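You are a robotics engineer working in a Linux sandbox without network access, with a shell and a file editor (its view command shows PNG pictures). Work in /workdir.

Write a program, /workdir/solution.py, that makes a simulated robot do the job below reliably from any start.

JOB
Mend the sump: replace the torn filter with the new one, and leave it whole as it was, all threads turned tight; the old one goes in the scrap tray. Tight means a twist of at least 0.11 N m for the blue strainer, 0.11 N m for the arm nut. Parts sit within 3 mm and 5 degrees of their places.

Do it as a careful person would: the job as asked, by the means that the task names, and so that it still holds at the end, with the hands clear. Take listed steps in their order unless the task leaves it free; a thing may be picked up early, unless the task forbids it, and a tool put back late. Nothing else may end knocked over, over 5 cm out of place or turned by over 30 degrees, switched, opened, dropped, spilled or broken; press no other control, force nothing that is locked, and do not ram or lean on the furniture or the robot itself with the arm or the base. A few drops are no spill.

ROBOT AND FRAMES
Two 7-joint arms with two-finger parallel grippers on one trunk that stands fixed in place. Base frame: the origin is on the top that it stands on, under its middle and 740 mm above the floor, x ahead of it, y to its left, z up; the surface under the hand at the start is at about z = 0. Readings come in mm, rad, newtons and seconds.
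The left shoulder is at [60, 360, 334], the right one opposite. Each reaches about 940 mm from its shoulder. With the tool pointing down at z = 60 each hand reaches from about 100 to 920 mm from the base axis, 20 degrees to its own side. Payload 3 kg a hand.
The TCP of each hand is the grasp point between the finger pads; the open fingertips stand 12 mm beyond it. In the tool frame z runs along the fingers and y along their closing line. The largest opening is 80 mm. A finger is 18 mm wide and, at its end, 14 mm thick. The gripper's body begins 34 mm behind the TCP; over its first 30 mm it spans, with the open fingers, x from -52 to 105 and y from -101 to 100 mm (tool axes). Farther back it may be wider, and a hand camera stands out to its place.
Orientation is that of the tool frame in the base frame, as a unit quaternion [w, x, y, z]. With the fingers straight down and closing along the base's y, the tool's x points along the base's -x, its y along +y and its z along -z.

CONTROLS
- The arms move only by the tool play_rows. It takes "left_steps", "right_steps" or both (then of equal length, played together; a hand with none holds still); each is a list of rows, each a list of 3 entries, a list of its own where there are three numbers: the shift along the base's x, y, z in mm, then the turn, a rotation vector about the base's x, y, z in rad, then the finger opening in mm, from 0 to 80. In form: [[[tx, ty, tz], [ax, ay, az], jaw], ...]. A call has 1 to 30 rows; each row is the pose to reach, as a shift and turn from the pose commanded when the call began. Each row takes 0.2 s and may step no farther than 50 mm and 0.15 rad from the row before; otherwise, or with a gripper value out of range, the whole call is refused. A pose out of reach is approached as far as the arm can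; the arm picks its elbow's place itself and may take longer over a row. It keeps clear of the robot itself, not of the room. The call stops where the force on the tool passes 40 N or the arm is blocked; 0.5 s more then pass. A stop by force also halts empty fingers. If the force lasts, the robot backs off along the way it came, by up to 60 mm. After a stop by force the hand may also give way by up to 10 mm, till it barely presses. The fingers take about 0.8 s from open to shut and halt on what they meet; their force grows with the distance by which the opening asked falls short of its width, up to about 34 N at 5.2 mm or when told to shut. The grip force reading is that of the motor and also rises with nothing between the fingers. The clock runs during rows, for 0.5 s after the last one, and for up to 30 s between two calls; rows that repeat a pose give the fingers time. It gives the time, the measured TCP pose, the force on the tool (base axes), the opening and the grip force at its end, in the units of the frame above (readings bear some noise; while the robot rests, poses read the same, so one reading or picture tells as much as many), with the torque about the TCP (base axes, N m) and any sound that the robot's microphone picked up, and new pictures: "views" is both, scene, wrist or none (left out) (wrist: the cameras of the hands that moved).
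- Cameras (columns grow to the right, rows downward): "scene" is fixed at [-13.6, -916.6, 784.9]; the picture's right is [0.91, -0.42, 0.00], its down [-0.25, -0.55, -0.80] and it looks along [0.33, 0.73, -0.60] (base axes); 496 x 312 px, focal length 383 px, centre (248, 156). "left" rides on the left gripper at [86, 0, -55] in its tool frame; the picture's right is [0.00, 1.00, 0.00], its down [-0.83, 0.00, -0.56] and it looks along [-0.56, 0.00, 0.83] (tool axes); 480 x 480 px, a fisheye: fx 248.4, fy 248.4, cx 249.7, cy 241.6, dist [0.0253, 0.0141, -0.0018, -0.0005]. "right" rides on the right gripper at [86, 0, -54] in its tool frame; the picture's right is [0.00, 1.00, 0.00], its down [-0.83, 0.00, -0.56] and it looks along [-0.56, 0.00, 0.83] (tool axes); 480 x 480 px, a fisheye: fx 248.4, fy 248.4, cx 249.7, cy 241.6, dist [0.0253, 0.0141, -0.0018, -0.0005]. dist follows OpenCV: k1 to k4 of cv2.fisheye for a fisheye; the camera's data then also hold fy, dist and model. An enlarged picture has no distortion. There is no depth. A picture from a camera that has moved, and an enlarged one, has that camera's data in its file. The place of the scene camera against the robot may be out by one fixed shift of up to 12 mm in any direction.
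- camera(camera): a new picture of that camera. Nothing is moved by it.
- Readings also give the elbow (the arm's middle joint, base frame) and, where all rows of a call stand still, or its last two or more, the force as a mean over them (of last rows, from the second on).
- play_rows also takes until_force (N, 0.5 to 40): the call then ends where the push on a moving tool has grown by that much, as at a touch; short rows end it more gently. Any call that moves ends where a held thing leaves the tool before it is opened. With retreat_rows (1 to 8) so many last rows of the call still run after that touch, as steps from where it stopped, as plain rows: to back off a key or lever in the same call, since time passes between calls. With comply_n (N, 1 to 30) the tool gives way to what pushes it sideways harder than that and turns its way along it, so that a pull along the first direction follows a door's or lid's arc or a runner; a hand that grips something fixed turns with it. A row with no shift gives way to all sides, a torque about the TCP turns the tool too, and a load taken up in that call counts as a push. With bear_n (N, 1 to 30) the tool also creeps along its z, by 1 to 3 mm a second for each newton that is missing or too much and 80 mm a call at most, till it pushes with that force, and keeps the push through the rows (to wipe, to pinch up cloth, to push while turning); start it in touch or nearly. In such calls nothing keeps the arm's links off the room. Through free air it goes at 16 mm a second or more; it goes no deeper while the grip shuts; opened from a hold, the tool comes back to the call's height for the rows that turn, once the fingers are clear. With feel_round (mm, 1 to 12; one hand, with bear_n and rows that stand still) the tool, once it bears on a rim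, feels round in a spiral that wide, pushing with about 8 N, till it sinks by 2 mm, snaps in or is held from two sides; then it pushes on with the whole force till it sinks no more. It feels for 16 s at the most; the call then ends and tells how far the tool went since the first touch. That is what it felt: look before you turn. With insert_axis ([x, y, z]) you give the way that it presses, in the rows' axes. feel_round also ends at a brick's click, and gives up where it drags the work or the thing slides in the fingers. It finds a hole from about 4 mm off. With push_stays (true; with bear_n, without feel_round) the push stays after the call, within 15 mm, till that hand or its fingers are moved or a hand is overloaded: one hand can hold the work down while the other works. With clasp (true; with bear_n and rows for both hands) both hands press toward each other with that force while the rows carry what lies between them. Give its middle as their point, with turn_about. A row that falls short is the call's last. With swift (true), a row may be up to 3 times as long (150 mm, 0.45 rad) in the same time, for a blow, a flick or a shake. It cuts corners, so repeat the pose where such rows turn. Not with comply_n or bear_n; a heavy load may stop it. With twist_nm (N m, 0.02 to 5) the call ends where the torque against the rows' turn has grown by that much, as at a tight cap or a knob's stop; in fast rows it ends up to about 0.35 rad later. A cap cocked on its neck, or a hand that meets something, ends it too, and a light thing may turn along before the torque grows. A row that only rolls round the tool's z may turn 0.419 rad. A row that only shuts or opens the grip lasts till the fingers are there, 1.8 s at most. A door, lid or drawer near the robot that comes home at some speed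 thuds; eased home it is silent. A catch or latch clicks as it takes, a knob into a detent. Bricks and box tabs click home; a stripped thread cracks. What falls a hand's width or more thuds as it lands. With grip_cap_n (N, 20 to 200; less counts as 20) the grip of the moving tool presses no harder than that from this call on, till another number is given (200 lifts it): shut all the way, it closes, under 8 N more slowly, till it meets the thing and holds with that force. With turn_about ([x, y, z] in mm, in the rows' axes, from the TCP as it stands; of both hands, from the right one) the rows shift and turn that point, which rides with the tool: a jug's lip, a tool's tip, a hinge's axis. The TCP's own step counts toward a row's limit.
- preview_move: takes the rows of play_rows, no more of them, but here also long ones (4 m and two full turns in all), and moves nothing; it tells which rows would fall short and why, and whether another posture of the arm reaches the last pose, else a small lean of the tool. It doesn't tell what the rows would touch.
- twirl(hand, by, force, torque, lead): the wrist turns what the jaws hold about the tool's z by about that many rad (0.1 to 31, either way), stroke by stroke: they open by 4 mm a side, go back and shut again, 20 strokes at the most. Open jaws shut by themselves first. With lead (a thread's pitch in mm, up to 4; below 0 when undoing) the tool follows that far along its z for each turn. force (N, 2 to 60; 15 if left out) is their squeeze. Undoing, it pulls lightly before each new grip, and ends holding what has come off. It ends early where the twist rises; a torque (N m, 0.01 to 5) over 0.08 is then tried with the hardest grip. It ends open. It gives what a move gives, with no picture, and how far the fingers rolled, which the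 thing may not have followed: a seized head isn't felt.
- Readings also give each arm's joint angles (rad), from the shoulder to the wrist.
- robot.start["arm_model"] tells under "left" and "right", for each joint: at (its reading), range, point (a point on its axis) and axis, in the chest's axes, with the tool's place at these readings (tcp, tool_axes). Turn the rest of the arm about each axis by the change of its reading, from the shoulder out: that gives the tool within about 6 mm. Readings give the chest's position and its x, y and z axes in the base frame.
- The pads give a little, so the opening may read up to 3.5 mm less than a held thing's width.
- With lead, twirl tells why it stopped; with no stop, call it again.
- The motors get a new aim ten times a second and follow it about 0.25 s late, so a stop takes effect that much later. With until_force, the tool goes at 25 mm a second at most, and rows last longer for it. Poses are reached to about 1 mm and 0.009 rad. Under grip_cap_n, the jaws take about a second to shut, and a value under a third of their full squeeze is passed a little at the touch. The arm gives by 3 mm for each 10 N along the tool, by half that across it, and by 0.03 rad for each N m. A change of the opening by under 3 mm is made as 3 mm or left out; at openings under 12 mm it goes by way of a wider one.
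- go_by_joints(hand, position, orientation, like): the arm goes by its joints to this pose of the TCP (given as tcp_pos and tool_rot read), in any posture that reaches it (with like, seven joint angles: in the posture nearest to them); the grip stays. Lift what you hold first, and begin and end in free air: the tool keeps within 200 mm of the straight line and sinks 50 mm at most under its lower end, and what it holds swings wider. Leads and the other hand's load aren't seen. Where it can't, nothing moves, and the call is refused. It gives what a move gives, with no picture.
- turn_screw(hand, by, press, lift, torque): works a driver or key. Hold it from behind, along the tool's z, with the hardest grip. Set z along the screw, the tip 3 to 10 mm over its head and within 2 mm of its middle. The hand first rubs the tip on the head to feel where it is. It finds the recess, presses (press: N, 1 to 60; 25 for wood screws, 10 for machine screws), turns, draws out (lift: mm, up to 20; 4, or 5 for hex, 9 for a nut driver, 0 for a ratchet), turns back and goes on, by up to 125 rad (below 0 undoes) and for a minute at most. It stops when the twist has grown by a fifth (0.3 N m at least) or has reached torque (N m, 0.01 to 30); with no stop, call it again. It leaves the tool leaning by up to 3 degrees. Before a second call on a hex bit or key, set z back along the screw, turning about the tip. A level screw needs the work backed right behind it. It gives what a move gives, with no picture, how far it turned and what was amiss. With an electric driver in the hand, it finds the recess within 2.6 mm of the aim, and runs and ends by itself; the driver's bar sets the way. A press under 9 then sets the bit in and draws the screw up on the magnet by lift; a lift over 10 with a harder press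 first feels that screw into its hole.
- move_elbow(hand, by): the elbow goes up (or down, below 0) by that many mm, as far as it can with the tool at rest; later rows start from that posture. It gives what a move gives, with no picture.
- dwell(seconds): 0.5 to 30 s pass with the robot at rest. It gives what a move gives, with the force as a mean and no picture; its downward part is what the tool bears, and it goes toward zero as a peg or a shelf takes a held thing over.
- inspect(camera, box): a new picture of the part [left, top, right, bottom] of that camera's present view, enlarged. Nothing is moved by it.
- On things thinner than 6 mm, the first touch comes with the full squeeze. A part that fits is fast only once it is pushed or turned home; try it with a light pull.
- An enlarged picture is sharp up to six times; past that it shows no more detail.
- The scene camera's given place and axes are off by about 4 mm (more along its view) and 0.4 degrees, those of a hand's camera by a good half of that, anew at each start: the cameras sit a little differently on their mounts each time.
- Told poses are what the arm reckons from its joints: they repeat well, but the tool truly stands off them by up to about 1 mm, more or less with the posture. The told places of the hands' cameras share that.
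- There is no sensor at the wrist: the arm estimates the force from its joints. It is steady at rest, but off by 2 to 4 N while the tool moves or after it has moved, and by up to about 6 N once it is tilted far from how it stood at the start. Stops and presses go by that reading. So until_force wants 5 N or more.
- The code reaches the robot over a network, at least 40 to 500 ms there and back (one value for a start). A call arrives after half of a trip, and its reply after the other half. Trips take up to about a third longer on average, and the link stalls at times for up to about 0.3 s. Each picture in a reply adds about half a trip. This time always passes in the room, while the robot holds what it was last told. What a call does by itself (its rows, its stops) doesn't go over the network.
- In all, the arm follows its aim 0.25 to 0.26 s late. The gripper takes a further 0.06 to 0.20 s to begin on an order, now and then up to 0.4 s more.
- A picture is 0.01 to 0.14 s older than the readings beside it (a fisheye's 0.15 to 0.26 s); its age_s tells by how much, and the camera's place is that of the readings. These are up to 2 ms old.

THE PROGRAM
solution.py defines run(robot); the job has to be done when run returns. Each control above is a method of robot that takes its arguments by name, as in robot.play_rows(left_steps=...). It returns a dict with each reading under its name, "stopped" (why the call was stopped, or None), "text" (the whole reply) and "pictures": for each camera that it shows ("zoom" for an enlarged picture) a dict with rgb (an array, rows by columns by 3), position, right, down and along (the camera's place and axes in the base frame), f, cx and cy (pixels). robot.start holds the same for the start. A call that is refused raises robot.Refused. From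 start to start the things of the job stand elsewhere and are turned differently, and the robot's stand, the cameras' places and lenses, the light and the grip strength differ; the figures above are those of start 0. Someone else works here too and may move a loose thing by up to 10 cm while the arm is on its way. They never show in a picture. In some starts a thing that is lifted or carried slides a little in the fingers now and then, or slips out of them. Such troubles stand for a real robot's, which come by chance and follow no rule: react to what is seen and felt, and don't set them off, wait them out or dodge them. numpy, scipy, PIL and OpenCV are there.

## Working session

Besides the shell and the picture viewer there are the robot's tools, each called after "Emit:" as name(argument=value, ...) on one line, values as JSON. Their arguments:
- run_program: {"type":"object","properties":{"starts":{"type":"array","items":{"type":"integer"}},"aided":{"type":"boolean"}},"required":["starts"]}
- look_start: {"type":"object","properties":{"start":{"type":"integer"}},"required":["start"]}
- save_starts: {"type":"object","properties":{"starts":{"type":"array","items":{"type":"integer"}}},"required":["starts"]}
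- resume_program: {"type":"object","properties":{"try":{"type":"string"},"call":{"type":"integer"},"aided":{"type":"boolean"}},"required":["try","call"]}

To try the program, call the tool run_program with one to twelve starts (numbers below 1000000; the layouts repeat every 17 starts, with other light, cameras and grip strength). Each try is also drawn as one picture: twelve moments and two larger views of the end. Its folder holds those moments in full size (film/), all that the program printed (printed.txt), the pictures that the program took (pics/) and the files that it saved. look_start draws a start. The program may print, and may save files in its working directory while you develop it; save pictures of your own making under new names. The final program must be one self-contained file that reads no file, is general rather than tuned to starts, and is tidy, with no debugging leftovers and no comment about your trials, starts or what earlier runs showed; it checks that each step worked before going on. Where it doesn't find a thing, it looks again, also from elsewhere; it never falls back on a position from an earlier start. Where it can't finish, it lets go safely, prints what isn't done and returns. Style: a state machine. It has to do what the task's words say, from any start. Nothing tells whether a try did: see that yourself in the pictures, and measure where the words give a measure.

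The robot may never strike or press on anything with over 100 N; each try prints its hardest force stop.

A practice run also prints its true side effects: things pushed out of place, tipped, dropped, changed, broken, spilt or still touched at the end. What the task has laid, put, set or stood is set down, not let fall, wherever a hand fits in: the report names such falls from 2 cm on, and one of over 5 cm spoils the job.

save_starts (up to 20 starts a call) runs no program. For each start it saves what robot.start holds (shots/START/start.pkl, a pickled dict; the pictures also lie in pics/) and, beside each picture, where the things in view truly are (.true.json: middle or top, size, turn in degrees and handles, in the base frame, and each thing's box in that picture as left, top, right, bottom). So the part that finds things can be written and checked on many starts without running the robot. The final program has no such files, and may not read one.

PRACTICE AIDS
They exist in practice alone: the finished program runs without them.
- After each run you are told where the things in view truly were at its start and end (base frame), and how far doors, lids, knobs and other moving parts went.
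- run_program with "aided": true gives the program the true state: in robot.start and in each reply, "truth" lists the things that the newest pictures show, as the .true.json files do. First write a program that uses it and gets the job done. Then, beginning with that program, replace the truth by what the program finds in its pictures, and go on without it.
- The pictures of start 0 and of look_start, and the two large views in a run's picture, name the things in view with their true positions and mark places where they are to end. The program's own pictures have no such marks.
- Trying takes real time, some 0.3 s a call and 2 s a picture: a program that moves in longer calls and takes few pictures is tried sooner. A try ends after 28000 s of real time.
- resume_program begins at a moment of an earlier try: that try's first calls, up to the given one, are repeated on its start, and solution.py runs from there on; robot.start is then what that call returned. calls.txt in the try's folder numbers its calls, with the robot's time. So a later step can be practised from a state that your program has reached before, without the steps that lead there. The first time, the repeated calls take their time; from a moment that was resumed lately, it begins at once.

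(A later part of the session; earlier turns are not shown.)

```bash
cd /workdir && cat > probe_tight.py <<'EOF'
import math

def show(robot, hand, label):
    reply = robot.camera(camera=hand)
    for t in reply.get("truth", []):
        if "strainer" in str(t.get("name")):
            print(label, {k: v for k, v in t.items() if k in ("middle", "turn", "turned", "turn_deg", "yaw")} or t)

def run(robot):
    s = robot.start
    hand = min(("left", "right"), key=lambda h: s[f"{h}_tcp_pos"][2])
    key, opening = f"{hand}_steps", s[f"{hand}_opening"]
    def play(rows):
        r = robot.play_rows(**{key: rows})
        return r[f"{hand}_wrist_torque"][2], r[f"{hand}_opening"], r["stopped"]
    print(hand, s[f"{hand}_tcp_pos"], opening, s[f"{hand}_wrist_torque"])
    show(robot, hand, "before")
    print("shut", play([[[0, 0, 0], [0, 0, 0], 0]] * 2))
    for k in range(5):
        print("on", play([[[0, 0, 0], [0, 0, -math.radians(2.5 * j)], 0] for j in (1, 2)]))
    show(robot, hand, "after 25 degrees more")
    print("open", play([[[0, 0, 0], [0, 0, 0], opening]]))
    print("shut", play([[[0, 0, 0], [0, 0, 0], 0]] * 2))
    for k in range(8):
        print("back", play([[[0, 0, 0], [0, 0, math.radians(1.0)], 0]]))
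    show(robot, hand, "after 8 degrees back")
EOF
cp probe_tight.py solution.py
```

```text
(no output)
```

Emit:
resume_program(try="059_start141", call=373, aided=true)

```text
start 141: the program ran to its end; ended at 652 s after 19 calls; force stops 0; side effects: dw basket is still touched; picture: runs/061_start141/film.png
truly, at the start (base frame, mm): filter middle [416.0, -254.0, 29.0], turned 156.0 degrees; steel screen middle [320.0, -50.0, 81.0], turned -90.0 degrees; spray arm middle [320.0, -95.0, 123.0], turned -90.0 degrees; blue strainer middle [320.0, -10.0, 72.0], turned -90.0 degrees; arm nut middle [320.0, -95.0, 146.0], turned -90.0 degrees; scrap tray top [298.0, -420.0, 4.0], turned -121.0 degrees; sump leaflet middle [585.0, 210.0, 133.0], turned -88.0 degrees; scrap tray middle [298.0, -420.0, 14.0], turned -121.0 degrees
truly, at the end (base frame, mm): steel screen middle [320.0, -50.0, 81.0], turned -90.0 degrees; spray arm middle [550.0, -330.0, 11.0], turned -120.0 degrees; blue strainer middle [320.0, -10.0, 72.0], turned -78.0 degrees; arm nut middle [350.0, 170.0, 11.0], turned -61.0 degrees; torn filter middle [298.0, -421.0, 33.0], turned -179.0 degrees; scrap tray top [298.0, -420.0, 4.0], turned -121.0 degrees; sump leaflet middle [585.0, 210.0, 133.0], turned -88.0 degrees; scrap tray middle [298.0, -420.0, 14.0], turned -121.0 degrees
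left [319.9, -10.7, 91.8] 58.4 [-0.31, -0.28, 0.0]
before {'yaw': -81.0}
shut (0.16, 32.5, None)
on (0.28, 32.5, None)
on (0.83, 32.5, None)
on (0.71, 32.5, None)
on (0.46, 32.5, None)
on (0.42, 32.5, None)
after 25 degrees more {'yaw': -82.0}
open (0.14, 58.4, None)
shut (0.11, 32.5, None)
back (-0.24, 32.5, None)
back (-0.54, 32.5, None)
back (-0.48, 32.5, None)
back (-0.41, 32.5, None)
back (-0.63, 32.5, None)
back (-0.5, 32.5, None)
back (-0.15, 32.5, None)
back (0.13, 32.5, None)
after 8 degrees back {'yaw': -78.0}
```

Emit:
resume_program(try="059_start139", call=394, aided=true)

```text
start 139: the program ran to its end; ended at 682 s after 19 calls; force stops 1, the hardest at 40 N; side effects: dw basket is still touched; picture: runs/062_start139/film.png
truly, at the start (base frame, mm): filter middle [245.0, -350.0, 29.0], turned 87.0 degrees; steel screen middle [370.0, -150.0, 81.0], turned -90.0 degrees; spray arm middle [370.0, -195.0, 123.0], turned -90.0 degrees; blue strainer middle [370.0, -110.0, 72.0], turned -90.0 degrees; arm nut middle [370.0, -195.0, 146.0], turned -90.0 degrees; scrap tray top [523.0, -362.0, 4.0], turned -125.0 degrees; sump leaflet middle [586.0, 138.0, 133.0], turned -90.0 degrees
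truly, at the end (base frame, mm): steel screen middle [370.0, -150.0, 81.0], turned -90.0 degrees; spray arm middle [350.0, 190.0, 11.0], turned -120.0 degrees; blue strainer middle [370.0, -110.0, 72.0], turned -121.0 degrees; arm nut middle [230.0, 50.0, 11.0], turned -90.0 degrees; torn filter middle [524.0, -364.0, 33.0], turned -20.0 degrees; scrap tray top [523.0, -362.0, 4.0], turned -125.0 degrees; scrap tray middle [523.0, -362.0, 14.0], turned -125.0 degrees; sump leaflet middle [586.0, 138.0, 133.0], turned -90.0 degrees
left [370.7, -110.1, 91.8] 58.5 [0.16, -0.03, 0.17]
before {'yaw': -121.0}
shut (0.44, 32.5, None)
on (0.77, 32.5, None)
on (0.79, 32.5, None)
on (1.0, 32.5, None)
on (0.95, 32.5, None)
on (0.69, 32.5, None)
after 25 degrees more {'yaw': -122.0}
open (0.19, 58.5, None)
shut (0.03, 32.5, None)
back (-0.24, 32.5, None)
back (-0.19, 32.5, None)
back (-0.34, 32.5, None)
back (-0.27, 32.5, None)
back (-0.42, 32.5, None)
back (-0.1, 32.5, None)
back (-0.37, 32.5, None)
back (-0.32, 32.5, None)
after 8 degrees back {'yaw': -121.0}
```

Emit:
resume_program(try="060_start149", call=393, aided=true)

```text
start 149: the program ran to its end; ended at 665 s after 19 calls; force stops 0; side effects: dw basket is still touched; picture: runs/063_start149/film.png
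truly, at the start (base frame, mm): filter middle [192.0, -229.0, 29.0], turned 29.0 degrees; steel screen middle [370.0, -200.0, 81.0], turned -90.0 degrees; spray arm middle [370.0, -245.0, 123.0], turned -90.0 degrees; blue strainer middle [370.0, -160.0, 72.0], turned -90.0 degrees; arm nut middle [370.0, -245.0, 146.0], turned -90.0 degrees; scrap tray top [302.0, -497.0, 4.0], turned 158.0 degrees; sump leaflet middle [602.0, 72.0, 133.0], turned -98.0 degrees; scrap tray middle [302.0, -497.0, 14.0], turned 158.0 degrees
truly, at the end (base frame, mm): steel screen middle [370.0, -200.0, 81.0], turned -90.0 degrees; spray arm middle [391.0, 250.0, 11.0], turned -120.0 degrees; blue strainer middle [370.0, -160.0, 72.0], turned -130.0 degrees; arm nut middle [250.0, 10.0, 11.0], turned -87.0 degrees; torn filter middle [301.0, -497.0, 33.0], turned 156.0 degrees; sump leaflet middle [602.0, 72.0, 133.0], turned -98.0 degrees; scrap tray middle [302.0, -497.0, 14.0], turned 158.0 degrees
left [370.2, -160.5, 92.0] 59.4 [-0.08, -0.06, -0.1]
before {'yaw': -133.0}
shut (-0.34, 32.3, None)
on (0.48, 32.3, None)
on (0.48, 32.3, None)
on (0.6, 32.7, None)
on (0.02, 32.3, None)
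on (0.21, 32.3, None)
after 25 degrees more {'yaw': -133.0}
open (-0.18, 59.4, None)
shut (0.08, 32.3, None)
back (-0.59, 32.3, None)
back (-0.36, 32.3, None)
back (-0.82, 32.3, None)
back (-0.75, 32.3, None)
back (-0.74, 32.3, None)
back (-0.79, 32.3, None)
back (-0.59, 32.3, None)
back (-0.31, 32.3, None)
after 8 degrees back {'yaw': -130.0}
```

```bash
cd /workdir && cp final_059.py solution.py && cmp solution.py runs/060_start159/solution.py && echo restored
```

```text
restored
```

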